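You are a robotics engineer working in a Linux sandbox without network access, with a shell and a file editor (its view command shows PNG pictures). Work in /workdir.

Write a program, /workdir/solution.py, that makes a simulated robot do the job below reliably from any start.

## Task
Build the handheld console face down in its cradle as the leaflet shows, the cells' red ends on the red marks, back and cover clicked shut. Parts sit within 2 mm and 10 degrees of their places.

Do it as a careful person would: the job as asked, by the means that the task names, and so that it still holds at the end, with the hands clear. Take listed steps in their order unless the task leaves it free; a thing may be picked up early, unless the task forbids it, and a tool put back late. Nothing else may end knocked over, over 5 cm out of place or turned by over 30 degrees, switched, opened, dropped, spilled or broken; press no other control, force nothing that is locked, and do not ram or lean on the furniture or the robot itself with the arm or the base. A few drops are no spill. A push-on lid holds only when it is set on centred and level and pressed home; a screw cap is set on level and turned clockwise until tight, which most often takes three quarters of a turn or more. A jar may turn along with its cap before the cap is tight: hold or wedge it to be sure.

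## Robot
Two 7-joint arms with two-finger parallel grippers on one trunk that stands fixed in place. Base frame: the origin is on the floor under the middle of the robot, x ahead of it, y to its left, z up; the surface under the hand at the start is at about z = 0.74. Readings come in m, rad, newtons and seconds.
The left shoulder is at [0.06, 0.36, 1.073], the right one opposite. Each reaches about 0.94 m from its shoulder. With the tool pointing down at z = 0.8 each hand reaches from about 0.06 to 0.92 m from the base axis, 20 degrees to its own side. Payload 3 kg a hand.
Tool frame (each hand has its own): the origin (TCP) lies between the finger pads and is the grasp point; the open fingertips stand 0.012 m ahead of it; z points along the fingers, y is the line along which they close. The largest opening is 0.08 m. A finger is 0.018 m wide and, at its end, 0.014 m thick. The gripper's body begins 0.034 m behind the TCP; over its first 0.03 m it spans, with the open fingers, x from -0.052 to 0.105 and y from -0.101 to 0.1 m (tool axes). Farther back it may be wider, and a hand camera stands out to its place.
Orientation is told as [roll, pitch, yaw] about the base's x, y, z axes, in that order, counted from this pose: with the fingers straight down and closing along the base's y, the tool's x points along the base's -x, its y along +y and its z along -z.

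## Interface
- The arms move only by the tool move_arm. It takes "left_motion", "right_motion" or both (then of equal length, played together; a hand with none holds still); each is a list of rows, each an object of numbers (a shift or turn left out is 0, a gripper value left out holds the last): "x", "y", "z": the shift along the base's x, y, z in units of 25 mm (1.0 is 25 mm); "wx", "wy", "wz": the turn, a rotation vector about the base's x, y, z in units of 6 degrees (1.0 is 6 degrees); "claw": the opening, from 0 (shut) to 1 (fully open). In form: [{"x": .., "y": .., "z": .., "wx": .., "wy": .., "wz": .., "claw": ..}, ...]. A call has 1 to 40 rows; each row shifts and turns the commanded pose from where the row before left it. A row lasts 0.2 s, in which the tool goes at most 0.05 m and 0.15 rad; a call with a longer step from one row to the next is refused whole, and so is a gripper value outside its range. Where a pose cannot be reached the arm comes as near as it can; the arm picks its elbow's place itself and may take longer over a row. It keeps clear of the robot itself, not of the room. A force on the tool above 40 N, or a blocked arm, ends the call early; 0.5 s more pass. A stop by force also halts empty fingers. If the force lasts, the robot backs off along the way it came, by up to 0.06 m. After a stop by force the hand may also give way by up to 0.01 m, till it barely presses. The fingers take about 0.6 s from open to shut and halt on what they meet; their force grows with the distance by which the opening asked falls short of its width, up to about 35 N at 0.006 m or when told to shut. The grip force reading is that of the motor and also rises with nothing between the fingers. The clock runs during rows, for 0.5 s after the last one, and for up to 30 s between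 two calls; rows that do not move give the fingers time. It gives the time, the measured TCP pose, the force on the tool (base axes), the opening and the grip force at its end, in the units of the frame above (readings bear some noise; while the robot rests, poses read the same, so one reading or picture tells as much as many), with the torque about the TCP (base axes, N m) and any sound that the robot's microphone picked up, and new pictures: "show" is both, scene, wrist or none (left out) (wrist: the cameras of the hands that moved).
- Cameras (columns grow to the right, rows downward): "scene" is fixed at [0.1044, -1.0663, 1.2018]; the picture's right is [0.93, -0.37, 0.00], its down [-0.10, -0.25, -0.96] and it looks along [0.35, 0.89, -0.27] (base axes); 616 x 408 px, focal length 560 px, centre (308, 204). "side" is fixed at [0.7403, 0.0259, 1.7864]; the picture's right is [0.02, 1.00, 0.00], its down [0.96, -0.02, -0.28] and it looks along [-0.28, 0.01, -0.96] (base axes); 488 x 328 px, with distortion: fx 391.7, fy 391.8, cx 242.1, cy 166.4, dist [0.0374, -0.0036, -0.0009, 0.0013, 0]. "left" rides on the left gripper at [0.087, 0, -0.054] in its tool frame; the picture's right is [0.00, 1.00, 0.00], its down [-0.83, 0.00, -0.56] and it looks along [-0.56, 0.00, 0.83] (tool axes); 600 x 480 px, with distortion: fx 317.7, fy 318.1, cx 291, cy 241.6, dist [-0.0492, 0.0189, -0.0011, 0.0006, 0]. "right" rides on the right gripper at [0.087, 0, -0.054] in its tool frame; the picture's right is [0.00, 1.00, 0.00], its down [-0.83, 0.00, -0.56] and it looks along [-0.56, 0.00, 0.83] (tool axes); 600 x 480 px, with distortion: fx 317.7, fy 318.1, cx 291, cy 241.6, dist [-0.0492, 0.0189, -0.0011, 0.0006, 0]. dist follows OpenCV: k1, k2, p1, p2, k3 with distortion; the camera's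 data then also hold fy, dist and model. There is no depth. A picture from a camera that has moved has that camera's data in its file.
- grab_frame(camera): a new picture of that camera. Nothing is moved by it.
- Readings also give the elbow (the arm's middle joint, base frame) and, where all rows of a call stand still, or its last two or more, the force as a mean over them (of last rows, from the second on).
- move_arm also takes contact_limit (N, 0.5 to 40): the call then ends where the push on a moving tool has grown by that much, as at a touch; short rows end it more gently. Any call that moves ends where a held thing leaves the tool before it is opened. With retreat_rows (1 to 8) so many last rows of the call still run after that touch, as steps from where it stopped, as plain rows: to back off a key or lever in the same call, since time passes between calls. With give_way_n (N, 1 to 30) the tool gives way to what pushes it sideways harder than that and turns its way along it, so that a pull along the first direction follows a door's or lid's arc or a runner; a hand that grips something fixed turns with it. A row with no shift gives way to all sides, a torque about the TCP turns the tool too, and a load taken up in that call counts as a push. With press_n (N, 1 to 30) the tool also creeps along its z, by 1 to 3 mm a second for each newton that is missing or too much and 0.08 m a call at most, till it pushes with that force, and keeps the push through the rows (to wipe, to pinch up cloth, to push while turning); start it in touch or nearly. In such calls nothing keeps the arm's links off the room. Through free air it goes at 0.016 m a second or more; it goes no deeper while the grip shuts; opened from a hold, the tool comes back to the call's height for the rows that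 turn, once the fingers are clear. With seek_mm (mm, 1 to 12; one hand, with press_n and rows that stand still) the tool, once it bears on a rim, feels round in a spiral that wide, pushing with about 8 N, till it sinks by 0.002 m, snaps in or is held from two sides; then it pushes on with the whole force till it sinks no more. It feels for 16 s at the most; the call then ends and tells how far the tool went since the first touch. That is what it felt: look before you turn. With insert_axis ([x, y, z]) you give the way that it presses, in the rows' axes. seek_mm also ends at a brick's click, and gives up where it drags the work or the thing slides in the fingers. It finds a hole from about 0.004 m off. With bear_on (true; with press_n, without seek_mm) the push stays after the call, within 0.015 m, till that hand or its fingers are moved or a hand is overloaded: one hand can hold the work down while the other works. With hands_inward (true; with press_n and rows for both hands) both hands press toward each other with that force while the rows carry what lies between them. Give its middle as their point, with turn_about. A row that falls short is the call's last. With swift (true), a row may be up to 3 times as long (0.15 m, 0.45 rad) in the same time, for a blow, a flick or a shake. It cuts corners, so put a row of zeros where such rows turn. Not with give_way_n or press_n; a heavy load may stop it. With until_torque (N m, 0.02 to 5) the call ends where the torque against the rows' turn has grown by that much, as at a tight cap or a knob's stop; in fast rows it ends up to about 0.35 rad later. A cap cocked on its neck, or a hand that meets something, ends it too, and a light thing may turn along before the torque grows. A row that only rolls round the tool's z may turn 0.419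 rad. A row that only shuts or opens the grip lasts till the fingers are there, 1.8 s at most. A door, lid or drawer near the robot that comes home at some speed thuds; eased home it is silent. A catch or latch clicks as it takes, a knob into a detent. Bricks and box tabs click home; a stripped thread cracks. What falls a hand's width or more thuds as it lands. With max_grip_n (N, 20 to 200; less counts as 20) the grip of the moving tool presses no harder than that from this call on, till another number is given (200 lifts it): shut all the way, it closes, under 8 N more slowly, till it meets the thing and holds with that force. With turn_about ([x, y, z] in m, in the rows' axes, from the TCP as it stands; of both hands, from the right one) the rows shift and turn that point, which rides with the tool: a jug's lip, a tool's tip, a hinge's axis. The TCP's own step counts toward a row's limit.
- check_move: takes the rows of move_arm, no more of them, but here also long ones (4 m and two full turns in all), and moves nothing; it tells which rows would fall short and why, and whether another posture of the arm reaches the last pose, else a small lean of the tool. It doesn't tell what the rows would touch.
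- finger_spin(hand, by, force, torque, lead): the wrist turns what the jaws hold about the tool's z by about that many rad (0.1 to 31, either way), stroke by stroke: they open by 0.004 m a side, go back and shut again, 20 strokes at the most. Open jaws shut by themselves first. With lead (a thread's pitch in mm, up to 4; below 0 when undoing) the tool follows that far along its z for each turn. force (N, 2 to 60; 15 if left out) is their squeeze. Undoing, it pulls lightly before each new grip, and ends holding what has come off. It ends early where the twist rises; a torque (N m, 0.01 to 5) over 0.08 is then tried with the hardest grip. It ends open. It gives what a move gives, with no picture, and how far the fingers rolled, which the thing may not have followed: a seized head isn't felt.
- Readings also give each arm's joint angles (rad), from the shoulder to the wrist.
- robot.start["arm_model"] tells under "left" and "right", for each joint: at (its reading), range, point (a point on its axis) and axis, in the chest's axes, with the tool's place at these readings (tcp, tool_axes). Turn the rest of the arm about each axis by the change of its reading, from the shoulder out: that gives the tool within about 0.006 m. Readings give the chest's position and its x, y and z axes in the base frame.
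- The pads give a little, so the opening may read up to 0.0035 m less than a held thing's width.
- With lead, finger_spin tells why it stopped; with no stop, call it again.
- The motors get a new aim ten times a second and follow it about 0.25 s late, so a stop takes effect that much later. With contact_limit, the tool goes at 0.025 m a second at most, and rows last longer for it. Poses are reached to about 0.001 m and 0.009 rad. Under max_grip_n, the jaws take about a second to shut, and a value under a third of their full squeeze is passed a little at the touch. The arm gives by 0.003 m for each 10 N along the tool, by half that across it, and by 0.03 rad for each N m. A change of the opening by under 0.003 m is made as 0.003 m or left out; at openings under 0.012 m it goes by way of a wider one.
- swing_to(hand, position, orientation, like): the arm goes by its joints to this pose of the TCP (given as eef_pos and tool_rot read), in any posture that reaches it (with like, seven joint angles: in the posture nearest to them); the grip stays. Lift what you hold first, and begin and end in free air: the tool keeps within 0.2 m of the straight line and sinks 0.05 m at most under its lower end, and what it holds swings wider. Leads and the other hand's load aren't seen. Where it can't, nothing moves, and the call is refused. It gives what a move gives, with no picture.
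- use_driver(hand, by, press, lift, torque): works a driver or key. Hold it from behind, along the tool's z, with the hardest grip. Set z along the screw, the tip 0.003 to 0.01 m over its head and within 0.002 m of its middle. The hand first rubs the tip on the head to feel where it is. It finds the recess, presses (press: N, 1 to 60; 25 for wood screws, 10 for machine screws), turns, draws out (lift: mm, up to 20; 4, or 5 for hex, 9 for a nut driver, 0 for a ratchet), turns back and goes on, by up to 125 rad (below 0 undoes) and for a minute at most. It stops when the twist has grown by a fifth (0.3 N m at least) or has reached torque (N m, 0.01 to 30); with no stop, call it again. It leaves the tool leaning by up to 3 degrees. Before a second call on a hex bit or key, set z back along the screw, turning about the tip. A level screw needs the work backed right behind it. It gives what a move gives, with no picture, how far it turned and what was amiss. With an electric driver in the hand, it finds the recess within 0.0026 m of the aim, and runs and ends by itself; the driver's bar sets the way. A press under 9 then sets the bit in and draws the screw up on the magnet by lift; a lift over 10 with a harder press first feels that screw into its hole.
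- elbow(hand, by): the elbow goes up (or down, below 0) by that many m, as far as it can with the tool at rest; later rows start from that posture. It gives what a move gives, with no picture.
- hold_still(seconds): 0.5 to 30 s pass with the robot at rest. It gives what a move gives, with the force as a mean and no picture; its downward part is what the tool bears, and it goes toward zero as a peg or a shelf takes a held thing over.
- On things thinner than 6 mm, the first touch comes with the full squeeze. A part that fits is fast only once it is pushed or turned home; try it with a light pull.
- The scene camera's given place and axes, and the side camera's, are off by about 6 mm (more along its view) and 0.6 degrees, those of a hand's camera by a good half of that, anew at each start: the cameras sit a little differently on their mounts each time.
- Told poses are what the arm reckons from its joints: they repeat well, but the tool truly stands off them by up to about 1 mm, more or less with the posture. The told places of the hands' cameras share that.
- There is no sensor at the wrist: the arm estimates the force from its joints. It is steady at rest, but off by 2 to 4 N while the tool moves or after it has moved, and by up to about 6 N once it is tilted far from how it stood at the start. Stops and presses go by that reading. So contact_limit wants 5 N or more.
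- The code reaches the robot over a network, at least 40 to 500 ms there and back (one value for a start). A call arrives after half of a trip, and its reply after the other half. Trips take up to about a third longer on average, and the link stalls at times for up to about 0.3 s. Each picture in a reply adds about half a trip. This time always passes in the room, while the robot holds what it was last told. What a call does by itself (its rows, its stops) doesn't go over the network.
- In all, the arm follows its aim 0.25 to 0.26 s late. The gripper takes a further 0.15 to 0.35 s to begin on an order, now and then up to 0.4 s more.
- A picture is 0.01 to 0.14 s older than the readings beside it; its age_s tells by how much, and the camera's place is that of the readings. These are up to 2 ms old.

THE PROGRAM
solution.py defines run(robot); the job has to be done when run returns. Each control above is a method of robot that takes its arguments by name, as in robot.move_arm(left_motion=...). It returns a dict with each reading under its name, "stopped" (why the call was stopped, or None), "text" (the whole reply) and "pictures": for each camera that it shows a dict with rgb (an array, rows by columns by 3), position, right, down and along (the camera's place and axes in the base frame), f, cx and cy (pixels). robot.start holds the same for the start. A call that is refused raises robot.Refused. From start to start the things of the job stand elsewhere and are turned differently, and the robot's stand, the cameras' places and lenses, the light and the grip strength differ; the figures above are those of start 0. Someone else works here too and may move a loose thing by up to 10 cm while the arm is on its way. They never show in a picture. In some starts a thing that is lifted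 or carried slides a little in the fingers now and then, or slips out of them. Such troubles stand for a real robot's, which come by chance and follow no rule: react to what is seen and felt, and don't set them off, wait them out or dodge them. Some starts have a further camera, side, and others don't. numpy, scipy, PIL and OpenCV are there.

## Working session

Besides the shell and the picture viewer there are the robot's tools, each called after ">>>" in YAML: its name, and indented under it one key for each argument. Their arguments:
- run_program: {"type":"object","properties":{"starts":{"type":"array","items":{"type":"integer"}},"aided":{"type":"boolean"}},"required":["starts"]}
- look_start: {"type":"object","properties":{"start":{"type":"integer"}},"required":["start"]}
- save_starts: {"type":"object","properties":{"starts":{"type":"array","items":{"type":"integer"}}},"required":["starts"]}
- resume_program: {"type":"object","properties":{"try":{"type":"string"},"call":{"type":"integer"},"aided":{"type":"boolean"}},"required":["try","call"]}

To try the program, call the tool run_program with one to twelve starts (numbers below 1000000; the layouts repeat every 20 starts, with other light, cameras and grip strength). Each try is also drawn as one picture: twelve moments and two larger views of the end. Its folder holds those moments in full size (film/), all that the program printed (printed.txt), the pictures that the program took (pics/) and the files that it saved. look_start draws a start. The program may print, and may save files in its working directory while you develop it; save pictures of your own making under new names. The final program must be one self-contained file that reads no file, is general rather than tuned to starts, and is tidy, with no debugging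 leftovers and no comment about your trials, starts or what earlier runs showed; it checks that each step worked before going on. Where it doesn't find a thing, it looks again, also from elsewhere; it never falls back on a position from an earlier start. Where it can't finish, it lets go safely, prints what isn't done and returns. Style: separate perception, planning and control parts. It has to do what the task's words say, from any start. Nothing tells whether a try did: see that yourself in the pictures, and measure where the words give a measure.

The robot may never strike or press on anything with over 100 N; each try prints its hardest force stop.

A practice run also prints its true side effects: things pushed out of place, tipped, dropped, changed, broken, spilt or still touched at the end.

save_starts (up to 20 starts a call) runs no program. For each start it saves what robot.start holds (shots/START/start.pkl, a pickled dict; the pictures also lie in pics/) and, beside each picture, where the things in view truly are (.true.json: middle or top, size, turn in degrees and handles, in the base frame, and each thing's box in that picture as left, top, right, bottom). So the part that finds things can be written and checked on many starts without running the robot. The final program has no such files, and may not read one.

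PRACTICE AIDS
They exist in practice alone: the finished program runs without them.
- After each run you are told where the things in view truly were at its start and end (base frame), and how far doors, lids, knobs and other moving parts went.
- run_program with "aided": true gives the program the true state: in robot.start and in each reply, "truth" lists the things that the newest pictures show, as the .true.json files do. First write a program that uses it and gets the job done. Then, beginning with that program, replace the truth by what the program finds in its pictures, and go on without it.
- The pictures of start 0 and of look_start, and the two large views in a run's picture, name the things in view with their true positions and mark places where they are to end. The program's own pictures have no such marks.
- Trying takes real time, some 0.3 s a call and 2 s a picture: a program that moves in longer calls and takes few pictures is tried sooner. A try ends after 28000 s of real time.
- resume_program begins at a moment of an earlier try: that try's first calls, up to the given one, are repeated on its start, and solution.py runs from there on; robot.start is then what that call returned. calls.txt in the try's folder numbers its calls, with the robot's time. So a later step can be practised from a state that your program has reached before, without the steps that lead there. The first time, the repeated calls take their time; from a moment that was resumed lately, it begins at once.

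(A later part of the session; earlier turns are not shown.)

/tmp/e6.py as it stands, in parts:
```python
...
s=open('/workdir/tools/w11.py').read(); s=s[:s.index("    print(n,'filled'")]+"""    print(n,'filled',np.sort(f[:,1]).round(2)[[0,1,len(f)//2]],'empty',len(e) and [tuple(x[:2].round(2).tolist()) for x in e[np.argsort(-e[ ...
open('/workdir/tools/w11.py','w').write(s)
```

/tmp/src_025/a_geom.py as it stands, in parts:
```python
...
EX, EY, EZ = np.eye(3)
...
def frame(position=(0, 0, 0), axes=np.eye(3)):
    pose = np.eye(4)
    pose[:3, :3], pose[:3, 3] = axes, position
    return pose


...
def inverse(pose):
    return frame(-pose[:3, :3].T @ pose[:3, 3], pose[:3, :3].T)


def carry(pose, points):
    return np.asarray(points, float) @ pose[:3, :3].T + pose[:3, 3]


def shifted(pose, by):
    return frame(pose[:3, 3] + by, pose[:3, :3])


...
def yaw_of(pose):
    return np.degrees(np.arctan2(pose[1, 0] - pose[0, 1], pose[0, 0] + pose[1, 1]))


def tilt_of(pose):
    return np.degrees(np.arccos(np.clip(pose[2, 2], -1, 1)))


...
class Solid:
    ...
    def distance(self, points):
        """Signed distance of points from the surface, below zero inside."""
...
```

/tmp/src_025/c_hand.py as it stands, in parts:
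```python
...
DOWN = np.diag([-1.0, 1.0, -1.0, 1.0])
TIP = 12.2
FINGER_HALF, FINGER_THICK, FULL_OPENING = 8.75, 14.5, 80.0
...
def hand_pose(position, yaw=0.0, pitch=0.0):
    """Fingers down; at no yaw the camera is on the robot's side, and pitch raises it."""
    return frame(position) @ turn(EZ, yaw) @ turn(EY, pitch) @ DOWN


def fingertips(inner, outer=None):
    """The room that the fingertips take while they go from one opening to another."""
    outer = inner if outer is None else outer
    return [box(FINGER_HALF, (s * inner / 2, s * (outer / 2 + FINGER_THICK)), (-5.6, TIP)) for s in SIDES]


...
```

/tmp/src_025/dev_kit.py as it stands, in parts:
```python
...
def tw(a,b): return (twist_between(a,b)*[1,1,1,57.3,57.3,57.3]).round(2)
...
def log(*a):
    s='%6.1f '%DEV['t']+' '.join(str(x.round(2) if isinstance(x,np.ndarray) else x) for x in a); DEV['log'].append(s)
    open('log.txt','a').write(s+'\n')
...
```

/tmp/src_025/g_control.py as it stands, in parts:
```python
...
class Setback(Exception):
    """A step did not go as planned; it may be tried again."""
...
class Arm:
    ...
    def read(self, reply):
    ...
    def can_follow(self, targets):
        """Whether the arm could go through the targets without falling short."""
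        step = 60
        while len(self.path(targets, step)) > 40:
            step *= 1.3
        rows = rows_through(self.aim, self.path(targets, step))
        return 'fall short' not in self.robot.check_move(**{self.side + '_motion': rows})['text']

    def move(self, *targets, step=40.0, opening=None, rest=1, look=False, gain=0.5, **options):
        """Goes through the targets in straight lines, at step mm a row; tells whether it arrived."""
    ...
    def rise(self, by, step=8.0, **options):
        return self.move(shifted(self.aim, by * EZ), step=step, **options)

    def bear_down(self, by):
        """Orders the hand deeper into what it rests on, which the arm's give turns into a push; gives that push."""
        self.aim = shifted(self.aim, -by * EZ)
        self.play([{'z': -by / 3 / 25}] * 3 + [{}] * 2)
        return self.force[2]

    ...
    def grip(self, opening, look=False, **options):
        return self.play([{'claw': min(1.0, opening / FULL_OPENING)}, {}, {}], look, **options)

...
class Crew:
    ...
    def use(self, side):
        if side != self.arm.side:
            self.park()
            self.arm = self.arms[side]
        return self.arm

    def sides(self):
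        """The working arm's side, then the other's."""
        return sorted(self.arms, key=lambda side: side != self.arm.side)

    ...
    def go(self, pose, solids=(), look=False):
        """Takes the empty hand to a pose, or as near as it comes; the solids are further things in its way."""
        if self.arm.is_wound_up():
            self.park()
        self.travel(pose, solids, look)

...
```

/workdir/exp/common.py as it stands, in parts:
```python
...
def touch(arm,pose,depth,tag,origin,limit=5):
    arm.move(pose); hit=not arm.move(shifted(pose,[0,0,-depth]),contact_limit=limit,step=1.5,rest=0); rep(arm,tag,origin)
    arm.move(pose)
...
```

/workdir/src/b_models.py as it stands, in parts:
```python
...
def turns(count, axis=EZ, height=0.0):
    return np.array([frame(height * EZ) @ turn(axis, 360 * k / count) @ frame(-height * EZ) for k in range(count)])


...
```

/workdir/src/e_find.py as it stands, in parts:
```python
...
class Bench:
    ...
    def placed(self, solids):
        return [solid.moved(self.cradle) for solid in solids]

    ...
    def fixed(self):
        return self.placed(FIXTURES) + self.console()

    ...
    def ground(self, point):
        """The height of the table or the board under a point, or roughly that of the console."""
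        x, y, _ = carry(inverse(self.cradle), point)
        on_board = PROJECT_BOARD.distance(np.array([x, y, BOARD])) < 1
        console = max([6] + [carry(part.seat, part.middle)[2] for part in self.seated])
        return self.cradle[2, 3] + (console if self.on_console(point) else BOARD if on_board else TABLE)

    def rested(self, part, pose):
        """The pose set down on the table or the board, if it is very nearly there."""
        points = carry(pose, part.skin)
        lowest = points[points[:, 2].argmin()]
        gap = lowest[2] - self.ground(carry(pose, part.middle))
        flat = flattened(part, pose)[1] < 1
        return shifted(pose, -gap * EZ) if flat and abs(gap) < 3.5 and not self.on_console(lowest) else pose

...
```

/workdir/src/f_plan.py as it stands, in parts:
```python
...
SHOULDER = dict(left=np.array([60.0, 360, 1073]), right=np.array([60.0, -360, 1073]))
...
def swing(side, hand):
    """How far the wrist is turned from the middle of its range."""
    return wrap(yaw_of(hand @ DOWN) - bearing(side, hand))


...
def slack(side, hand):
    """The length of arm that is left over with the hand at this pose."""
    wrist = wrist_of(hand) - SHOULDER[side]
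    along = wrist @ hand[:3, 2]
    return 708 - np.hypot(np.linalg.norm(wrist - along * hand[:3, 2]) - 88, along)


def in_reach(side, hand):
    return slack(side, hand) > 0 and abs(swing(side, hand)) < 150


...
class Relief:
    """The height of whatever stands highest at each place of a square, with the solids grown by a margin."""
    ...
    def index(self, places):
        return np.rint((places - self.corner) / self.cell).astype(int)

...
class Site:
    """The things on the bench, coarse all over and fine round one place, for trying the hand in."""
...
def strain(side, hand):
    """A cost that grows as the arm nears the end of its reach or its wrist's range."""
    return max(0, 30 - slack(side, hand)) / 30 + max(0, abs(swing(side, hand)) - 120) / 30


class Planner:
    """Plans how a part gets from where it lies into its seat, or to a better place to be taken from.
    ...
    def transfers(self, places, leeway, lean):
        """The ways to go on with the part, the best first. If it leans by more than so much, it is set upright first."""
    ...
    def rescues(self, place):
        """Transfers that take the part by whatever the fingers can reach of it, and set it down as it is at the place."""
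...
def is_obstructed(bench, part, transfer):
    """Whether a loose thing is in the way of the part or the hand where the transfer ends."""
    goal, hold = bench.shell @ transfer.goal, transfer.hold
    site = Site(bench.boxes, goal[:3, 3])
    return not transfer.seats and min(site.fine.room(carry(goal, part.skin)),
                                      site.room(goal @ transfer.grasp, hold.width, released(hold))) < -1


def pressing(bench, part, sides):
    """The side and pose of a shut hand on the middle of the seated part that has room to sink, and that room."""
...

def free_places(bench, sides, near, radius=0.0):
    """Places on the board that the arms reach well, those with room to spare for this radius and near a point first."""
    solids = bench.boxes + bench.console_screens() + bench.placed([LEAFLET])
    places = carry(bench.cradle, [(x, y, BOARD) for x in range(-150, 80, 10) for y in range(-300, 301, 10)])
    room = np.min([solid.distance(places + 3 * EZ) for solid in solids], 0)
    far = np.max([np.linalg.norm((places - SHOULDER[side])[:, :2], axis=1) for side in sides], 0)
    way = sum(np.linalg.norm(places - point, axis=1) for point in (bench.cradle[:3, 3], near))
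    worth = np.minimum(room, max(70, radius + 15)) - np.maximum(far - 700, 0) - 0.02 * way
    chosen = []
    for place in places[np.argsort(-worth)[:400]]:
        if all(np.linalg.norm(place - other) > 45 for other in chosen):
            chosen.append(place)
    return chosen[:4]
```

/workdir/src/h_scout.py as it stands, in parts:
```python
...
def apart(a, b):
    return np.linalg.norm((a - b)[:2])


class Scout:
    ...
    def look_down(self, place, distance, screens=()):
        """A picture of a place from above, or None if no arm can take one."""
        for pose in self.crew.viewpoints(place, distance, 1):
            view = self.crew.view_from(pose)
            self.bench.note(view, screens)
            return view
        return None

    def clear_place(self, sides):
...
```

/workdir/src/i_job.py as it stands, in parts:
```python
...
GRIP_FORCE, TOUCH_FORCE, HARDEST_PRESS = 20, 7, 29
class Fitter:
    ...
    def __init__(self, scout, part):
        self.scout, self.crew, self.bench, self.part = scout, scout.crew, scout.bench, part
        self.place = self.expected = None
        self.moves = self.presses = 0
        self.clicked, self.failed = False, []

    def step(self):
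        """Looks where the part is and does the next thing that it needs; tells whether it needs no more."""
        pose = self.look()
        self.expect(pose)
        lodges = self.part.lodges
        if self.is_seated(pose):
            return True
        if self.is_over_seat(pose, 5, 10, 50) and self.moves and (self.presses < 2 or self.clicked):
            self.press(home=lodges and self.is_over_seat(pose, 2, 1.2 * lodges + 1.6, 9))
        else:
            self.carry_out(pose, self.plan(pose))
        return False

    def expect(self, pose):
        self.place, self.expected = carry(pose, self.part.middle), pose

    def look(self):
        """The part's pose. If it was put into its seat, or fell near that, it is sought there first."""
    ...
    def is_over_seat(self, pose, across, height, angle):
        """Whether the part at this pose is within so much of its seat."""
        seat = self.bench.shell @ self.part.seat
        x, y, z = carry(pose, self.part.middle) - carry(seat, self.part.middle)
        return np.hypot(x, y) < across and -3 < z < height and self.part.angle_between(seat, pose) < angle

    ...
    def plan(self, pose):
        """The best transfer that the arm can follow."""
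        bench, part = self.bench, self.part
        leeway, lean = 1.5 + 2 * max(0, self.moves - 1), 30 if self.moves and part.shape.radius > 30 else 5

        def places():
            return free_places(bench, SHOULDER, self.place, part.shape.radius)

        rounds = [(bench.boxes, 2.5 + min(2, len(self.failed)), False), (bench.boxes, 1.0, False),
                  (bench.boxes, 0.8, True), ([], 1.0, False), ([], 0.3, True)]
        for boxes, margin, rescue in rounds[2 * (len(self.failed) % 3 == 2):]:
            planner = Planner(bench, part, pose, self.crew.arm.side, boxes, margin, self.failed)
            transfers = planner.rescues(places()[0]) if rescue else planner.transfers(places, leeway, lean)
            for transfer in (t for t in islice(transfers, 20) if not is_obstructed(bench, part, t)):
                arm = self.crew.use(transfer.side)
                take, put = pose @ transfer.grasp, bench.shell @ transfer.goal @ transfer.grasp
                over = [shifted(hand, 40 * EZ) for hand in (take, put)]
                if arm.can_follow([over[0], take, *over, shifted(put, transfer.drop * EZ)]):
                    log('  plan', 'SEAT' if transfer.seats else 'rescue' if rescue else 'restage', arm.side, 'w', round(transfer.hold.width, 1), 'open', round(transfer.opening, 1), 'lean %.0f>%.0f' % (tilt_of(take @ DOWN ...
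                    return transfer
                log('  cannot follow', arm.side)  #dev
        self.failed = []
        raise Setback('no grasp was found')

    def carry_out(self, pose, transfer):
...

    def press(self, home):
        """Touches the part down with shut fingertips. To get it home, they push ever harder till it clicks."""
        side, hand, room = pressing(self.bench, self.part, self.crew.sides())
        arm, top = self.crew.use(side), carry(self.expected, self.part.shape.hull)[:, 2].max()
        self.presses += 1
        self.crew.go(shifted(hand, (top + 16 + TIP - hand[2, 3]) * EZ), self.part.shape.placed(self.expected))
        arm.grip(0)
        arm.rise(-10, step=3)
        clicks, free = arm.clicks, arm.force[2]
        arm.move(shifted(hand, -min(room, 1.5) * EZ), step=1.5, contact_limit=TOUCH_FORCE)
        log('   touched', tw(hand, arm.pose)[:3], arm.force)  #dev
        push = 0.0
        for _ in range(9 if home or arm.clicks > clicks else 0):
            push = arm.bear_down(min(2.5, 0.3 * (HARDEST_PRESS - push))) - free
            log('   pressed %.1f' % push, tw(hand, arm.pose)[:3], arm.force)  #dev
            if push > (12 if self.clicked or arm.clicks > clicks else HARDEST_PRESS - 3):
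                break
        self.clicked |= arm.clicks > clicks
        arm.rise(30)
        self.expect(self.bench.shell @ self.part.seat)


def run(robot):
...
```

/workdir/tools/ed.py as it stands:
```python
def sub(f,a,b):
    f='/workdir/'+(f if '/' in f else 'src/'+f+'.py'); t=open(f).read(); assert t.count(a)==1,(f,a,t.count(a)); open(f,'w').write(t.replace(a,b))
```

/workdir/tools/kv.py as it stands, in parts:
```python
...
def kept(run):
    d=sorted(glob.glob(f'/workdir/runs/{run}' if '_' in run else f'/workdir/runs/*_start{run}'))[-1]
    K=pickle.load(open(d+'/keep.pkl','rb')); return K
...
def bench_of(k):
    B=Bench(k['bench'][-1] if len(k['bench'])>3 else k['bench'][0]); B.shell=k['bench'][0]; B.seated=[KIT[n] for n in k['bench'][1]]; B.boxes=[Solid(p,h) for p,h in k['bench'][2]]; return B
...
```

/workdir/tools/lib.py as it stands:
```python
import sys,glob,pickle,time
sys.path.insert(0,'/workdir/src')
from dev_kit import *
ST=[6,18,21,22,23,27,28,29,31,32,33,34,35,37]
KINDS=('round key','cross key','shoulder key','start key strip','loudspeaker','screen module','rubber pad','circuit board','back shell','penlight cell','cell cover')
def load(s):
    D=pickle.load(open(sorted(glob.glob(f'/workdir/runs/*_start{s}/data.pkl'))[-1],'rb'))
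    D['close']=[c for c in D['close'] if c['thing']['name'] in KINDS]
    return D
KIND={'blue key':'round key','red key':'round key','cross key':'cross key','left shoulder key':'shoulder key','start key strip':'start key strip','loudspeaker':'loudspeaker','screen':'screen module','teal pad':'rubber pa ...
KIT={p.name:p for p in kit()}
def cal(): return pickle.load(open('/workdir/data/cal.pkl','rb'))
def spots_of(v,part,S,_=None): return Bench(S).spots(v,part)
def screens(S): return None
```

```bash
cd /workdir; diff <(sed -n '/def restagings/,/def rescues/p' /tmp/src_024/f_plan.py) <(sed -n '/def restagings/,/def rescues/p' src/f_plan.py); cat exp/j1.py
```

```text
3,4c3,4
<         site, options = Site(self.solids, place), []
<         puts = (-30, -24, -18, -12, -6, 0, 6, 12, 18, 24, 30, 36, 42, 47)
---
>         site, options, hull = Site(self.solids, place), [], self.part.shape.hull
>         puts = np.arange(-54, 61, 6)
6,19c6,21
<         for hold in self.part.holds:
<             spots = [k * hold.half * (hold.half == hold.half.max()) for k in (0, -0.6, 0.6, -1, 1)[:5 if hold.half.max() > 8 else 1]]
<             for angle, pitch in product(hold.angles, range(-180, 180, 6)):
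<                 axes = hold.base @ hand_pose((0, 0, 0), angle, pitch)
<                 lean, roll = tilt_of(self.pose @ axes @ DOWN), abs(self.pose[2] @ axes[:, 1])
<                 if lean < 50 and roll < 0.6:
<                     up = ups @ axes[:3, :3].T
<                     lie = np.degrees(np.arccos(np.clip((up @ self.part.ways[:, :3, 2].T).max(1), -1, 1)))
<                     costs = (0.1 * lie + 0.3 * (up @ (self.part.middle - self.part.shape.hull).T).max(1)
<                              + 0.02 * (lean + np.abs(puts)) + 4 * roll)
<                     options += [(costs[k] + 0.06 * abs(slide) + 0.1 * abs(spot).sum(), puts[k], hold, (angle, pitch, spot, slide))
<                                 for k, spot, slide in product(np.argsort(costs)[:3], spots, (0, -3, 3, -6, 6))]
<         for _, put, hold, manner in sorted(options, key=lambda o: o[0]):
<             grasp = grasp_at(hold, *manner)
---
>         tips, rest = hand_skin(0, 0)
>         depths = np.maximum((-tips @ ups.T).max(0) - 2, (-rest @ ups.T).max(0) + 2.5)
>         for hold, (angle, pitch) in ((h, way) for h in self.part.holds for way in product(h.angles, range(-180, 180, 6))):
>             axes = hold.base @ hand_pose((0, 0, 0), angle, pitch)
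>             lean, roll = tilt_of(self.pose @ axes @ DOWN), abs(self.pose[2] @ axes[:, 1])
>             if lean < 56 and roll < 0.6:
>                 up = ups @ axes[:3, :3].T
>                 lies = np.degrees(np.arccos(np.clip((up @ self.part.ways[:, :3, 2].T).max(1), -1, 1)))
>                 floor = (up @ hull.T).min(1)
>                 costs = 0.1 * lies + 5 * (up @ self.part.middle - floor) / self.part.shape.radius + 0.02 * (lean + abs(puts)) + 4 * roll
>                 for spot, slide in product(hold.spots, (0, -3, 3, -6, 6)):
>                     grasp = grasp_at(hold, angle, pitch, spot, slide)
>                     extra = 0.06 * abs(slide) + 1.7 * abs(spot).sum() / self.part.shape.radius
>                     clear = [k for k in np.argsort(costs) if up[k] @ grasp[:3, 3] - floor[k] > depths[k]]
>                     options += [(costs[k] + extra, puts[k], hold, grasp) for k in clear[:3]]
>         for _, put, hold, grasp in sorted(options, key=lambda o: o[0]):
def save_state(sc,k):
    pickle.dump(dict(k=k,t=DEV['t'],arms={s:(a.mount,a.offset,a.mat_colour,a.easy_posture) for s,a in sc.crew.arms.items()},side=sc.crew.arm.side,shell=sc.bench.shell,cradle=sc.bench.cradle,boxes=[(x.pose,x.half) for x in sc.bench.boxes],
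        emptied=sc.emptied,overview=[dict(pack(v),rgb=cv2.imencode('.png',v.rgb)[1],mount=inverse(v.hand)@v.pose,mat=v.mat_colour) for v in sc.overview]),open('state%d.pkl'%k,'wb'))
def load_state(sc,f,parts):
    D=pickle.load(open(f,'rb'))
    for s,(m,o,c,*e) in D['arms'].items():
        a=sc.crew.arms[s]; a.mount,a.mat_colour=m,c; a.correct(o); a.easy_posture=e[0] if e else dict(left=[0.14,-0.164,0.099,2.197,0.017,1.107,0.23],right=[0.365,-0.089,0.091,2.36,0.01,0.869,0.447])[s]
    sc.crew.arm=sc.crew.arms[D['side']]; sc.bench.shell=D['shell']; sc.bench.cradle=D.get('cradle',D['shell']); sc.bench.boxes=[Solid(p,h) for p,h in D['boxes']]; sc.bench.seated+=parts[:D['k']]; sc.emptied=D['emptied']
    sc.overview=[unpack(dict(v,rgb=cv2.imdecode(v['rgb'],1)),v['mount'],v['mat']) for v in D['overview']]
real_run=run
def run(robot):
    import traceback
    try:
        if not RESUME: real_run(robot)
        else:
            crew=Crew(robot,TABLE_HEIGHT); sc=Scout(crew); bench=DEV['bench']=crew.bench; parts=kit(); load_state(sc,RESUME,parts)
            for k in range(len(bench.seated),UPTO):
                log(parts[k].name.upper()); save_state(sc,k)
                crew.persist(Fitter(sc,parts[k]).step,24,'seat'); bench.seated.append(parts[k])
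            crew.stand_clear()
    except Exception: log(traceback.format_exc()); print('CRASH',traceback.format_exc()[-300:])
    dump(); print(len(DEV['bench'].seated),'parts, t',DEV['t'],'setbacks',sum('SETBACK' in l for l in DEV['log']))
```

```bash
cd /workdir; cat tools/kv.py | head -30; grep -n "" runs/027_start48/log.txt | sed -n '/991.1/,$p' | head -30 | cut -c1-220; grep -n "" runs/027_start59/log.txt | sed -n '/DROP/,$p' | head -20 | cut -c1-220
```

```text
# kv.py RUN tags part [max] [half] [plain]: draws the kept views
from lib import *
def kept(run):
    d=sorted(glob.glob(f'/workdir/runs/{run}' if '_' in run else f'/workdir/runs/*_start{run}'))[-1]
    K=pickle.load(open(d+'/keep.pkl','rb')); return K
def views(k): return [unpack(dict(v,rgb=cv2.imdecode(v['rgb'],1)),v['mount'],v['mat']) for v in k['views']]
def bench_of(k):
    B=Bench(k['bench'][-1] if len(k['bench'])>3 else k['bench'][0]); B.shell=k['bench'][0]; B.seated=[KIT[n] for n in k['bench'][1]]; B.boxes=[Solid(p,h) for p,h in k['bench'][2]]; return B
if __name__=='__main__':
    K=kept(sys.argv[1]); tags=sys.argv[2].split(','); parts=sys.argv[3].split(','); rng=[float(x) for x in sys.argv[4].split(':')] if len(sys.argv)>4 else [0,1e9]
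    half=float(sys.argv[5]) if len(sys.argv)>5 else 0; plain=len(sys.argv)>6; ims=[]
    for k in K:
        if k['tag'] in tags and any(p in k.get('part','') for p in parts) and rng[0]<=k['t']<=rng[1]:
            for v in views(k):
                if 'pose' in k and half>=0:
                    part=KIT[k['part']]; im=draw(v,[] if plain else [(part.shape,k['pose'])],carry(k['pose'],part.middle),half or part.shape.radius*1.15+8,330)
                else: im=draw(v,[],size=440)
                ims.append(label(im,'%s %s %.0f'%(k['tag'],k.get('part',''),k['t'])))
    ims=ims[:16]; grid(ims,min(len(ims),4 if half>=0 else 3),'kv'); print(len(ims))
159: 991.1    shell [-0.22 -0.39  0.03  0.14 -0.04 -0.25] 0.56
160: 991.1   CHECK [-0.01 -0.16 -0.03] [-0.4  0.1  1.1] 0.47 col 0.98 TRUE [0.4 0.  0.8] tilt 0
161: 991.1 START KEY STRIP
162:1006.3   seen left [-152.4 -368.4  -17.2] tilt 75 doubt 0.08 sup 0.51 worth 1.62 n3 TRUE [ 0.1 -0.4  1.3] tilt 74
163:1006.3   SETBACK no grasp was found
164:1048.9   seen left [-152.9 -368.3  -17. ] tilt 74 doubt 0.07 sup 0.53 worth 1.49 n3 TRUE [ 0.5 -0.5  1. ] tilt 74
165:1048.9   SETBACK no grasp was found
166:1092.0   seen left [-152.5 -368.5  -17.1] tilt 75 doubt 0.09 sup 0.55 worth 1.80 n3 TRUE [ 0.2 -0.3  1.2] tilt 74
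167:1092.0   SETBACK no grasp was found
168:1138.5   seen left [-152.5 -368.5  -17.2] tilt 74 doubt 0.08 sup 0.54 worth 1.86 n3 TRUE [ 0.2 -0.3  1.3] tilt 74
169:1138.5   SETBACK no grasp was found
170:1185.6   seen left [-152.6 -368.4  -17.3] tilt 74 doubt 0.07 sup 0.55 worth 1.81 n3 TRUE [ 0.3 -0.4  1.3] tilt 74
171:1185.6   SETBACK no grasp was found
172:1232.5   seen left [-152.5 -368.5  -17.2] tilt 74 doubt 0.08 sup 0.54 worth 1.90 n3 TRUE [ 0.2 -0.3  1.3] tilt 74
173:1232.5   SETBACK no grasp was found
174:1279.5   seen left [-152.3 -368.5  -17.5] tilt 74 doubt 0.09 sup 0.54 worth 1.89 n3 TRUE [ 0.  -0.4  1.5] tilt 74
175:1279.5   SETBACK no grasp was found
176:1326.5   seen left [-152.5 -368.4  -17.2] tilt 74 doubt 0.08 sup 0.53 worth 1.89 n3 TRUE [ 0.2 -0.4  1.3] tilt 74
177:1326.5   SETBACK no grasp was found
178:1373.5   seen left [-152.7 -368.5  -17. ] tilt 75 doubt 0.07 sup 0.52 worth 1.52 n3 TRUE [ 0.4 -0.3  1.1] tilt 74
179:1373.5   SETBACK no grasp was found
180:1420.5   seen left [-152.5 -368.4  -17.4] tilt 74 doubt 0.09 sup 0.53 worth 1.79 n3 TRUE [ 0.1 -0.4  1.4] tilt 74
181:1420.5   SETBACK no grasp was found
182:1467.5   seen left [-152.5 -368.3  -17.4] tilt 74 doubt 0.08 sup 0.52 worth 1.63 n3 TRUE [ 0.2 -0.5  1.5] tilt 74
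183:1467.5   SETBACK no grasp was found
184:1514.3   seen left [-152.5 -368.4  -17.3] tilt 74 doubt 0.07 sup 0.54 worth 1.83 n3 TRUE [ 0.2 -0.4  1.3] tilt 74
185:1514.3   SETBACK no grasp was found
186:1560.6   seen left [-152.4 -368.4  -17.3] tilt 75 doubt 0.08 sup 0.54 worth 2.07 n3 TRUE [ 0.1 -0.4  1.3] tilt 74
187:1560.6   SETBACK no grasp was found
16: 168.8   DROP [-40. -34.  32.]
17: 168.8   SETBACK dropped
18: 186.3   seen right [-46.5 -70.1  -1.9] tilt 76 doubt 0.08 sup 0.44 worth 1.10 n4 TRUE [-0.4 -0.5  0.3] tilt 77
19: 186.3   SETBACK no grasp was found
20: 233.7   seen right [-46.8 -70.5  -1.9] tilt 75 doubt 0.08 sup 0.42 worth 1.43 n4 TRUE [-0.2 -0.1  0.2] tilt 77
21: 233.7   SETBACK no grasp was found
22: 281.0   seen right [-46.5 -70.2  -2.4] tilt 75 doubt 0.10 sup 0.47 worth 1.37 n4 TRUE [-0.5 -0.5  0.7] tilt 77
23: 281.0   SETBACK no grasp was found
24: 328.3   seen right [-46.9 -70.5  -2.6] tilt 73 doubt 0.08 sup 0.43 worth 1.37 n4 TRUE [-0.  -0.2  0.7] tilt 77
25: 328.3   SETBACK no grasp was found
26: 374.3   seen right [-46.5 -70.5  -1.2] tilt 77 doubt 0.11 sup 0.41 worth 1.13 n4 TRUE [-0.3 -0.1 -0.4] tilt 77
27: 374.3   SETBACK no grasp was found
28: 419.4   seen right [-46.6 -70.1  -1.6] tilt 76 doubt 0.07 sup 0.41 worth 1.11 n4 TRUE [-0.3 -0.5 -0. ] tilt 77
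29: 419.4   SETBACK no grasp was found
30: 465.5   seen right [-46.6 -70.1  -2.3] tilt 75 doubt 0.06 sup 0.48 worth 1.45 n4 TRUE [-0.3 -0.6  0.6] tilt 77
31: 465.5   SETBACK no grasp was found
32: 512.8   seen right [-47.1 -70.6  -2. ] tilt 75 doubt 0.06 sup 0.42 worth 1.35 n4 TRUE [ 0.2 -0.1  0.3] tilt 77
33: 512.8   SETBACK no grasp was found
34: 560.2   seen right [-46.8 -70.5  -2.2] tilt 74 doubt 0.08 sup 0.43 worth 1.14 n4 TRUE [-0.2 -0.1  0.4] tilt 77
35: 560.2   SETBACK no grasp was found
```

```bash
cd /workdir/tools; cat > w12.py <<'E'
# replays the planner on a kept sighting: w12.py RUN part t0
from kv import *
def case(run,name,t0):
    k=[k for k in kept(run) if k['tag']=='seen' and name in k['part'] and k['t']>=t0][0]
    B=bench_of(k); part=KIT[k['part']]; return k,B,part,B.rested(part,k['pose'])
def show(B,part,pose,tr):
    take,put=pose@tr.grasp,B.shell@tr.goal@tr.grasp
    return '%s %s w%.1f lean %.0f>%.0f goal tilt %.0f obstructed %s slack %.0f'%(tr.side,'SEAT' if tr.seats else 'move',tr.hold.width,tilt_of(take@DOWN),tilt_of(put@DOWN),tilt_of(B.shell@tr.goal),is_obstructed(B,part,tr),slack(tr.side,take))
if __name__=='__main__':
    k,B,part,pose=case(sys.argv[1],sys.argv[2],float(sys.argv[3])); place=carry(pose,part.middle)
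    print(carry(inverse(B.shell),place),tilt_of(pose),'lowest',carry(pose,part.skin)[:,2].min()-B.ground(place),place,(pose[:3,:3]).round(2))
    print('boxes near',[(carry(inverse(B.shell),b.pose[:3,3]).round(0),b.half.round(0)) for b in B.boxes if b.distance(place)<60])
    P=free_places(B,SHOULDER,place,part.shape.radius)
    for boxes,margin,rescue in [(B.boxes,2.5,False),(B.boxes,1.0,False),(B.boxes,0.8,True),([],1.0,False),([],0.3,True)]:
        t=time.time(); pl=Planner(B,part,pose,'left',boxes,margin,[]); T=list(islice(pl.rescues(P[0]) if rescue else pl.transfers(lambda:P,1.5,5),3))
        print(len(boxes),margin,rescue,'%.1fs'%(time.time()-t),[show(B,part,pose,tr) for tr in T])
E
export OMP_NUM_THREADS=1; python3 w12.py 027_start48 start 1000 & python3 w12.py 027_start59 blue 180 > /tmp/o2; wait; cat /tmp/o2
```

```text
[-155.53 -372.08  -15.86] 74.6774034622644 lowest -0.8299306451278881 [ 479.93 -330.63  742.74] [[-0.19  0.75 -0.63]
 [-0.19 -0.66 -0.73]
 [-0.96 -0.02  0.26]]
boxes near []
25 2.5 False 8.3s []
25 1.0 False 8.8s []
25 0.8 True 0.4s []
0 1.0 False 8.9s []
0 0.3 True 0.4s []
[-47.4 -74.9  -0.7] 76.39263823450128 lowest 0.009702073052835658 [ 589.41 -133.52  759.72] [[ 0.63 -0.76 -0.18]
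 [ 0.07  0.29 -0.96]
 [ 0.77  0.59  0.24]]
boxes near [(array([-66.,  -1.,  -0.]), array([17., 10.,  6.])), (array([-66.,  -2.,  -0.]), array([16., 10.,  6.])), (array([-66.,  -2.,  -0.]), array([16., 10.,  6.])), (array([ -20., -114.,   -0.]), array([8., 9., 6.]))]
31 2.5 False 19.3s []
31 1.0 False 20.0s []
31 0.8 True 0.6s []
0 1.0 False 18.9s []
0 0.3 True 0.6s []
```

```bash
cd /workdir/tools; export OMP_NUM_THREADS=1; sed -n '/START KEY/,$p' ../runs/027_start57/log.txt | head -44 | cut -c1-200; python3 kv.py 027_start57 check,seen start 0:2000 | head
```

```text
 502.9 START KEY STRIP
 515.5   seen left [-129.2 -300.8   -7. ] tilt 0 doubt 0.16 sup 0.56 worth 3.14 n3 TRUE [-0.4  0.2  0.7] tilt 0
 515.5   plan SEAT left w 9 open 18 lean 0>0 yaw -57>-90 drop 9.5 tcp [ 0.   0.  19.8]  
 522.3    shell [-0.15  0.62  0.2  -0.03 -0.13  0.31] 0.46
 528.4    refined [-0.46  0.46 -0.01 -0.   -0.   -0.12] 0.65
 531.5    settle 0 [-0.09 -0.15  0.21] [ 0.    0.21 -0.14]
 533.4    gripped 8.0 of 9.0 20.2
 535.1    lifted [-0.   -0.17  0.01 -0.6  -0.09 -0.08] 0.39 8.0
 539.4    hover [ 0.15 -0.1  -0.21  0.35 -0.3   0.09] 0.48 8.0
 542.3    settle 2 [0.15 0.08 0.04] [-0.22 -0.24 -0.13]
 543.2    hover [ 0.19 -0.04 -0.23  0.05 -0.15  0.2 ] 0.50 8.0
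 543.2    down [ 0.06  0.06  9.44 -0.22 -0.24 -0.13] [0.1 1.2 0.3] entry 9.4 drop 9.2
 555.0    shell [-0.07  0.52 -0.23 -0.08 -0.04  0.35] 0.43
 555.0   CHECK [ 0.47 -0.35  6.2 ] [ 0.2 -0.8  0.1] 0.19 col 0.57 TRUE [-1.4 -0.1  5.5] tilt 25
 571.6   seen left [-26.2  -0.2   3.1] tilt 22 doubt 0.45 sup 0.57 worth 2.11 n4 TRUE [-0.3  0.2  0.3] tilt 25
 586.9    touched [-0.26  0.04  6.85] [-0.8  0.   0. ]
 597.0    shell [-0.23  0.64 -0.18 -0.1  -0.02  0.26] 0.45
 597.0   CHECK [ 0.44 -0.45  5.92] [-0.5 -3.3 -0.4] 0.19 col 0.63 TRUE [-1.3 -0.2  5.5] tilt 25
 614.3   seen left [-25.8  -0.3   3.2] tilt 24 doubt 0.47 sup 0.53 worth 1.75 n4 TRUE [-0.4  0.1  0.2] tilt 25
 629.6    touched [0.59 0.18 6.9 ] [-1.   0.   0.8]
 639.7    shell [-0.25  0.55 -0.23 -0.09  0.01  0.27] 0.44
 639.7   CHECK [ 0.68 -0.41  5.39] [ 0.7 -2.3  0.5] 0.19 col 0.58 TRUE [-1.2 -0.1  5.5] tilt 25
 657.1   seen left [-26.   -0.3   3.1] tilt 24 doubt 0.44 sup 0.56 worth 1.94 n4 TRUE [-0.3  0.2  0.4] tilt 25
 657.1   SETBACK no grasp was found
 703.8   seen left [-25.6  -0.4   3. ] tilt 25 doubt 0.49 sup 0.52 worth 1.78 n4 TRUE [-0.5  0.2  0.5] tilt 25
 703.8   SETBACK no grasp was found
 750.1   seen left [-25.8  -0.3   3.2] tilt 25 doubt 0.44 sup 0.56 worth 2.04 n4 TRUE [-0.4  0.3  0.3] tilt 25
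 750.1   SETBACK no grasp was found
 796.0   seen left [-26.2  -0.3   2.7] tilt 22 doubt 0.48 sup 0.56 worth 1.96 n4 TRUE [-0.2  0.2  0.7] tilt 25
 796.0   SETBACK no grasp was found
 840.5   seen left [-26.   -0.2   2.9] tilt 23 doubt 0.44 sup 0.56 worth 2.12 n4 TRUE [-0.3  0.1  0.6] tilt 25
 840.5   SETBACK no grasp was found
 887.1   seen left [-25.9  -0.3   3.1] tilt 24 doubt 0.49 sup 0.56 worth 2.11 n4 TRUE [-0.3  0.2  0.4] tilt 25
 887.1   SETBACK no grasp was found
 934.1   seen left [-25.9  -0.4   2.9] tilt 23 doubt 0.45 sup 0.56 worth 2.10 n4 TRUE [-0.3  0.3  0.5] tilt 25
 934.1   SETBACK no grasp was found
 981.1   seen left [-26.   -0.3   3. ] tilt 24 doubt 0.46 sup 0.55 worth 2.07 n4 TRUE [-0.2  0.1  0.5] tilt 25
 981.1   SETBACK no grasp was found
1028.1   seen left [-25.9  -0.4   3. ] tilt 24 doubt 0.43 sup 0.56 worth 2.14 n4 TRUE [-0.3  0.3  0.5] tilt 25
1028.1   SETBACK no grasp was found
1075.3   seen left [-26.   -0.3   2.8] tilt 24 doubt 0.46 sup 0.57 worth 2.05 n4 TRUE [-0.3  0.2  0.6] tilt 25
1075.3   SETBACK no grasp was found
16
```

View /workdir/view/kv.png

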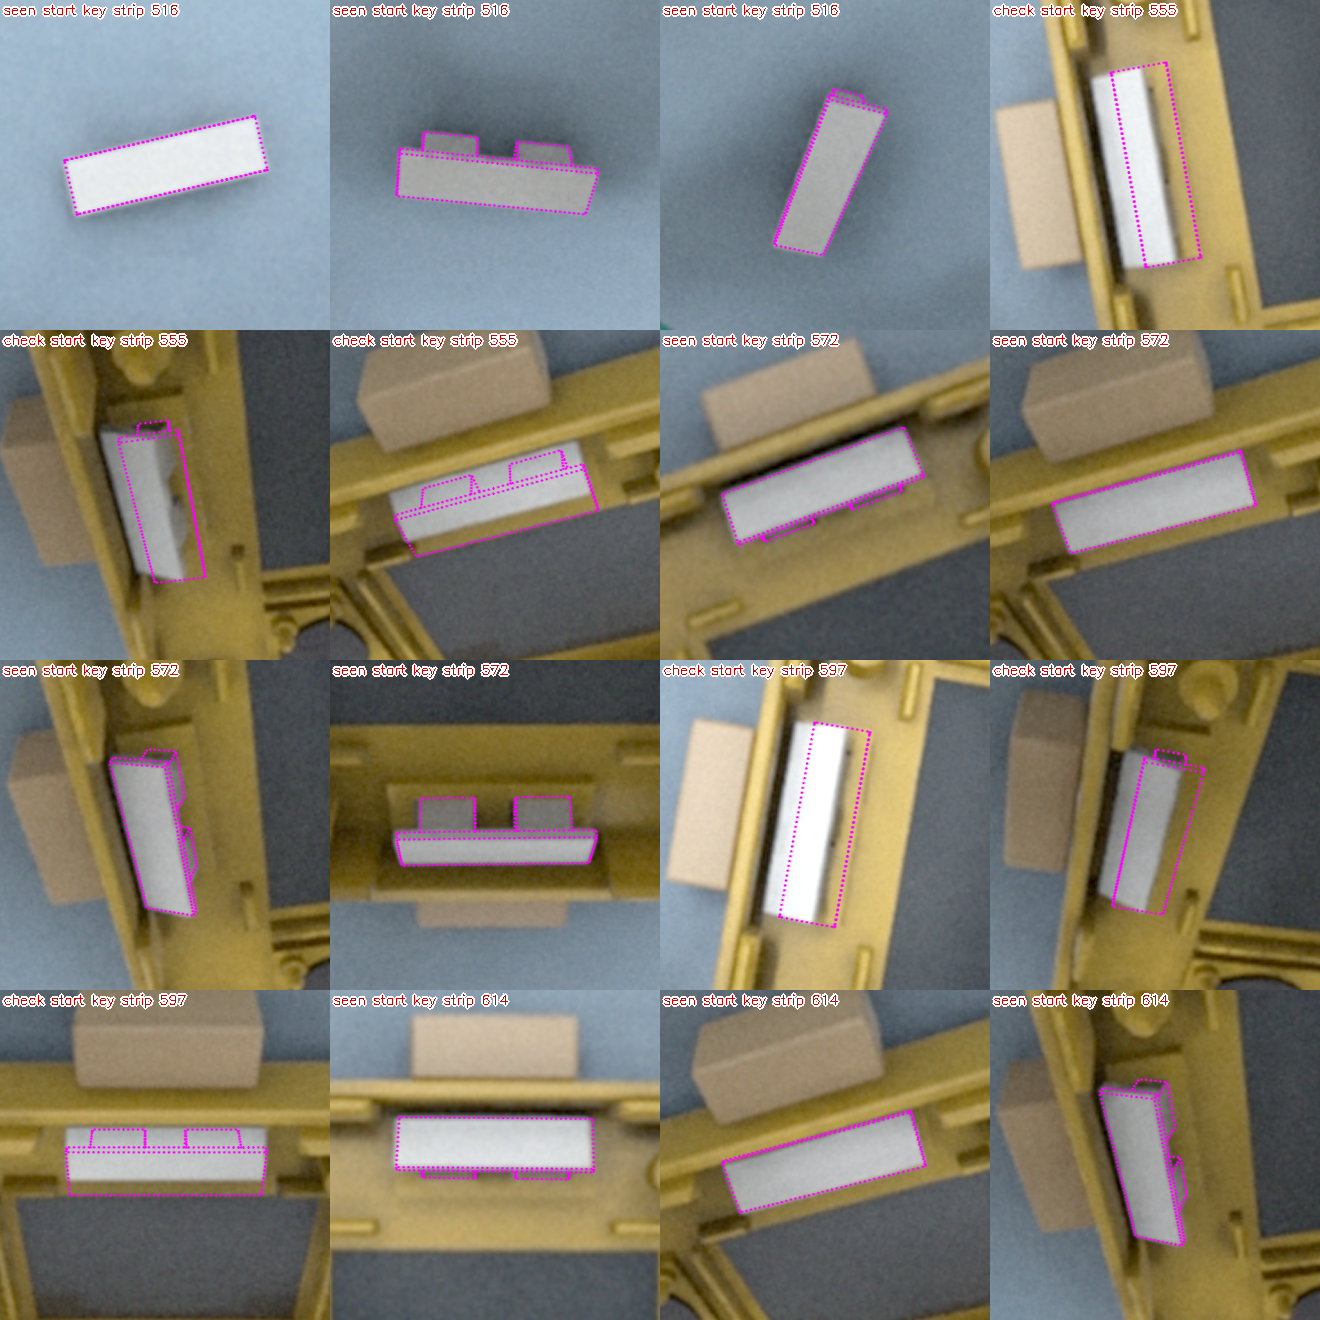

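```bash
cd /workdir/tools; cat > st.py <<'E'
# first-release statistics: st.py [first run number]
import glob,re,sys,collections
lo=int(sys.argv[1]) if len(sys.argv)>1 else 15
S=collections.defaultdict(lambda:[0,0,[]]); slips=0; runs=0
for d in sorted(glob.glob('/workdir/runs/*_start*')):
    n=int(d.split('/')[-1][:3])
    if n<lo: continue
    try: L=open(d+'/log.txt').read().split('\n')
    except: continue
    part=None; seat=False; down=False; runs+=1
    for l in L:
        w=l.split()
        if len(w)>1 and w[1].isupper() and w[1] in('BLUE','RED','CROSS','LEFT','RIGHT','START','LOUDSPEAKER','SCREEN','TEAL','PURPLE','CIRCUIT','BACK','NEAR','FAR','COVER'): part=' '.join(w[1:3]); down=False
        if ' plan ' in l: seat='SEAT' in l
        if ' down ' in l and seat: down=True
        if 'CHECK' in l and down:
            down=False; m=re.search(r'TRUE \[(.*?)\] tilt (\S+)',l)
            if not m: continue
            v=[float(x) for x in m.group(1).split()]; tilt=float(m.group(2)) if m.group(2)!='None' else 0
            lod=part.split()[0] in('BACK','NEAR','FAR','COVER')
            bad=(abs(v[0])+abs(v[1])>4 or (tilt>8 and 'CELL' not in part) or (v[2]>2.2 and not lod))
            S[part][0]+=1; S[part][1]+=bad
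            if bad: S[part][2].append('%s%s t%.0f'%(d.split('/')[-1].replace('_start',':'),[round(x) for x in v],tilt))
for p,(n,b,w) in S.items(): print(p,n,b,' '.join(w))
print(runs)
E
python3 st.py 14
```

```text
BLUE KEY 49 0 
RED KEY 48 2 017:0[-3, -1, 4] t41 017:6[-2, 0, 5] t29
CROSS KEY 41 0 
LEFT SHOULDER 40 1 024:38[1, 0, 1] t180
RIGHT SHOULDER 35 0 
START KEY 33 2 024:46[0, 0, 4] t18 027:57[-1, 0, 6] t25
LOUDSPEAKER 29 0 
SCREEN 29 0 
TEAL PAD 29 0 
PURPLE PAD 27 0 
CIRCUIT BOARD 28 0 
BACK SHELL 29 0 
NEAR CELL 26 0 
FAR CELL 23 0 
COVER 22 0 
52
```

```bash
cd /workdir/tools; Q=1 python3 lg.py 024_start46 5 | head -3 | cut -c1-500; Q=1 python3 lg.py 017_start0 1 | head -3 | cut -c1-500;  Q=1 python3 lg.py 017_start6 1 | head -3 | cut -c1-500; grep -h -c "touched" ../runs/02[4-7]*/log.txt | tr '\n' ' '; for d in ../runs/02[4-7]*; do awk -v d=$(basename $d) '/^ *[0-9.]+ [A-Z][A-Z]+ ?[A-Z]* ?[A-Z]*$/{p=$2} /touched/&&p!="BACK"&&p!="NEAR"&&p!="FAR"&&p!="COVER"{print d,p,$0}' $d/log.txt; done | cut -c1-150
```

```text
== 024_start46
1222.8 COVER: SEATL 0>0 d0.0 CHECK(0.3,0.3,1.5|-0,1,-0|0.38) >> stopped in row 7 (left hand): contact >> heard: snap ok
== 017_start0
1038.3 GAVE UP:
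== 017_start6
1044.5 GAVE UP:
4 4 0 0 0 0 4 4 4 4 4 5 0 0 0 2 3 3 0 4 0 0 5 2 2 6 0 0 0 0 5 2 0 0 024_start46 START  541.3    touched [0.34 0.29 0.37] [ 0.1 -0.3  1.9]
025_start44 TEAL  879.7    touched [0.17 0.45 0.19] [-0.6 -0.4  1.4]
026_start55 TEAL 1179.3    touched [0.11 0.42 0.19] [0.  1.  4.5]
026_start55 CIRCUIT 1419.0    touched [-0.35  0.37  0.32] [-1.4 -1.9  5.5]
027_start56 TEAL 1235.6    touched [ 0.41 -0.25  0.21] [ 1.2 -0.1  3.9]
027_start57 START  586.9    touched [-0.26  0.04  6.85] [-0.8  0.   0. ]
027_start57 START  629.6    touched [0.59 0.18 6.9 ] [-1.   0.   0.8]
```

```bash
cd /workdir/tools; cp -r ../src /tmp/src_027; cat > /tmp/e.py <<'E'
from ed import sub
sub('f_plan','''def free_places(bench''','''def open_ways(bench, part, pose):
    """Level shifts of the part that nothing blocks, those first that leave most room round it."""
    points, cell = carry(pose, part.skin), 0.5
    ground = Relief(bench.fixed() + bench.boxes, pose[:3, 3], part.shape.radius + 70, cell, 0, 0)
    gaps = cell * cv2.distanceTransform(np.uint8(ground.heights < points[:, 2].max() - 4), cv2.DIST_L2, 5)
    least, options = min(0, ground.room(points)) - 1.5, []
    for direction in turns(16)[:, :3, 0]:
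        for length in range(4, 33, 2):
            moved = points + length * direction
            options.append((np.minimum(gaps[tuple(ground.index(moved[:, :2]).T)], 25).mean() - 0.05 * length, length * direction))
            if ground.room(moved) < least:
                break
    return [shift for _, shift in sorted(options, key=lambda option: -option[0])]


def draggings(bench, part, pose, shifts):
    """(side, pose, shift) for a shut hand on the top of the part that has room for one of the shifts."""
    points = carry(pose, part.skin)
    top = points[points[:, 2] > points[:, 2].max() - 0.5].mean(0)
    site, options = Site(bench.fixed() + bench.boxes, top), []
    touches = [(0, 0), (0, -6), (0, 6), (25, -FINGER_HALF), (-25, FINGER_HALF)]
    for side, yaw, (pitch, x), y in product(SHOULDER, range(0, 360, 15), touches, (0, -6, 6, -11, 11)):
        hand = hand_pose(top, yaw, pitch) @ frame((-x, -y, -TIP))
        if in_reach(side, hand) and site.room(hand, 0, 0) > 1:
            options.append((strain(side, hand) + 0.002 * abs(swing(side, hand)) + 0.1 * (abs(x) + abs(y)), side, hand))
    for shift, (_, side, hand) in product(shifts, sorted(options, key=lambda option: option[0])):
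        way = [shifted(hand, share * shift) for share in (1, 0.66, 0.33)]
        if all(in_reach(side, stop) and site.room(stop, 0, 0) > 1 for stop in way):
            yield side, hand, shift


def free_places(bench''')
sub('i_job','''        self.clicked, self.failed = False, []
''','''        self.clicked, self.failed, self.dragged_to = False, [], []
''')
sub('i_job','''        if self.is_over_seat(pose, 5, 10, 50) and self.moves and (self.presses < 2 or self.clicked):
            self.press(home=lodges and self.is_over_seat(pose, 2, 1.2 * lodges + 1.6, 9))
        else:
            self.carry_out(pose, self.plan(pose))
        return False
''','''        if self.is_over_seat(pose, 5, 10, 50) and self.moves and (self.presses < 2 or self.clicked):
            self.press(pose, home=lodges and self.is_over_seat(pose, 2, 1.2 * lodges + 1.6, 9))
            return False
        transfer = self.plan(pose)
        if transfer:
            self.carry_out(pose, transfer)
        else:
            self.drag(pose)
        return False
''')
sub('i_job','''        """The best transfer that the arm can follow."""''','''        """The best transfer that the arm can follow, or None."""''')
sub('i_job','''        self.failed = []
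        raise Setback('no grasp was found')
''','''        return None
''')
a=open('/workdir/src/i_job.py').read(); i=a.index('    def press(self, home)'); j=a.index('def run(robot)')
a=a[:i]+'''    def touch(self, pose, hand, depth):
        """Lowers shut fingertips on the part, at most so far under the hand's pose; gives the force read in free air."""
        arm, top = self.crew.arm, carry(pose, self.part.shape.hull)[:, 2].max()
        self.crew.go(shifted(hand, (top + 16 + TIP - hand[2, 3]) * EZ), self.part.shape.placed(pose))
        arm.grip(0)
        arm.rise(-10, step=3)
        free = arm.force[2]
        arm.move(shifted(hand, -depth * EZ), step=1.5, contact_limit=TOUCH_FORCE)
        log('   touched', tw(hand, arm.pose)[:3], arm.force)  #dev
        return free

    def draw_along(self, shift):
        """Moves the touched part by the friction of the fingertips."""
        arm = self.crew.arm
        if arm.reply['stopped']:
            arm.bear_down(1.3)
        log('   drawing', shift, arm.force)  #dev
        arm.move(shifted(arm.aim, shift), step=2, contact_limit=2 * TOUCH_FORCE)
        log('   drawn', arm.force)  #dev

    def drag(self, pose):
        """Draws a part that the fingers cannot get round towards more room."""
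        shifts = [shift for shift in open_ways(self.bench, self.part, pose)
                  if all(apart(self.place + shift, place) > 6 for place in self.dragged_to)]
        self.failed = []
        for side, hand, shift in islice(draggings(self.bench, self.part, pose, shifts), 10):
            if self.crew.use(side).can_follow([shifted(hand, 40 * EZ), hand, shifted(hand, shift)]):
                log('  plan DRAG', side, shift, 'lean %.0f' % tilt_of(hand @ DOWN))  #dev
                self.dragged_to.append(self.place + shift)
                self.touch(pose, hand, 2)
                self.draw_along(shift)
                self.crew.arm.rise(30)
                self.expect(shifted(pose, shift))
                self.moves, self.presses = self.moves + 1, 0
                return
        raise Setback('the fingers cannot get at the part')

    def press(self, pose, home):
        """Touches the part down, drawing it over its seat if it stays up. To get it home, pushes till it clicks."""
        part, seat = self.part, self.bench.shell @ self.part.seat
        side, hand, room = pressing(self.bench, part, self.crew.sides())
        arm = self.crew.use(side)
        self.presses += 1
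        clicks, push = arm.clicks, 0.0
        free = self.touch(pose, hand, min(room, 1.5))
        if home or arm.clicks > clicks:
            for _ in range(9):
                push = arm.bear_down(min(2.5, 0.3 * (HARDEST_PRESS - push))) - free
                log('   pressed %.1f' % push, tw(hand, arm.pose)[:3], arm.force)  #dev
                if push > (12 if self.clicked or arm.clicks > clicks else HARDEST_PRESS - 3):
                    break
        elif arm.pose[2, 3] > hand[2, 3] + 1.2:
            self.draw_along((carry(seat, part.crown * EZ) - carry(pose, part.crown * EZ)) * (1, 1, 0))
        self.clicked |= arm.clicks > clicks
        arm.rise(30)
        self.expect(seat)


'''+a[j:]
open('/workdir/src/i_job.py','w').write(a)
E
PYTHONPATH=. python3 /tmp/e.py; cat >> w12.py <<'E'
    t=time.time(); S=open_ways(B,part,pose); print([s.round(0)[:2].tolist() for s in S[:6]])
    for side,hand,shift in islice(draggings(B,part,pose,S),3): print(side,(hand[:3,3]-place).round(1),'yaw %.0f lean %.0f'%(yaw_of(hand@DOWN),tilt_of(hand@DOWN)),shift.round(0),'%.1fs'%(time.time()-t))
E
sed -i 's/in \[(B.boxes,2.5,False),/in [] if len(sys.argv)>4 else [(B.boxes,2.5,False),/' w12.py
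export OMP_NUM_THREADS=1; python3 w12.py 027_start48 start 1000 x; python3 w12.py 027_start59 blue 180 x;  python3 w12.py 027_start57 start 600 x; cat ../runs/027_start57/calls.txt | awk '$2>554 && $2<556'; cat ../runs/027_start59/calls.txt | awk '$2>168 && $2<172';cat ../runs/027_start48/calls.txt | awk '$2>990 && $2<992'
```

```text
[-155.53 -372.08  -15.86] 74.6774034622644 lowest -0.8299306451278881 [ 479.93 -330.63  742.74] [[-0.19  0.75 -0.63]
 [-0.19 -0.66 -0.73]
 [-0.96 -0.02  0.26]]
boxes near []
[[-0.0, -22.0], [-0.0, -20.0], [-0.0, -24.0], [-9.0, -22.0], [9.0, -22.0], [-8.0, -20.0]]
right [-6.1  1.  17.9] yaw 90 lean 0 [ -0. -22.   0.] 0.2s
right [-9.1 -4.2 17.9] yaw 60 lean 0 [ -0. -22.   0.] 0.2s
right [-7.7 -4.8 17.9] yaw 75 lean 0 [ -0. -22.   0.] 0.2s
[-47.4 -74.9  -0.7] 76.39263823450128 lowest 0.009702073052835658 [ 589.41 -133.52  759.72] [[ 0.63 -0.76 -0.18]
 [ 0.07  0.29 -0.96]
 [ 0.77  0.59  0.24]]
boxes near [(array([-66.,  -1.,  -0.]), array([17., 10.,  6.])), (array([-66.,  -2.,  -0.]), array([16., 10.,  6.])), (array([-66.,  -2.,  -0.]), array([16., 10.,  6.])), (array([ -20., -114.,   -0.]), array([8., 9., 6.]))]
[[-22.0, 0.0], [-24.0, 0.0], [-22.0, -9.0], [-20.0, -8.0], [-22.0, 9.0], [-24.0, 10.0]]
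right [-5.8 -5.5 19.5] yaw 30 lean 0 [-22.   0.   0.] 0.3s
right [-6.4 -4.1 19.5] yaw 15 lean 0 [-22.   0.   0.] 0.3s
left [-5.8 -5.5 19.5] yaw -150 lean 0 [-22.   0.   0.] 0.3s
[-27.84  -0.38   7.79] 23.99514823825549 lowest -5.961880870201185 [609.42  90.87 767.79] [[ 0.91  0.   -0.41]
 [-0.01  1.   -0.02]
 [ 0.41  0.02  0.91]]
boxes near []
[[28.0, 0.0], [30.0, 0.0], [26.0, 0.0], [32.0, 0.0], [24.0, 0.0], [22.0, 0.0]]
left [ 2.1  4.4 18.7] yaw 0 lean 0 [28.  0.  0.] 0.3s
right [ 2.1  4.4 18.7] yaw 0 lean 0 [28.  0.  0.] 0.3s
right [ 2.1  4.4 18.7] yaw 180 lean 0 [28.  0.  0.] 0.3s
206 555.0 s move_arm
53 168.8 s move_arm
54 170.2 s move_arm
351 991.1 s move_arm
```

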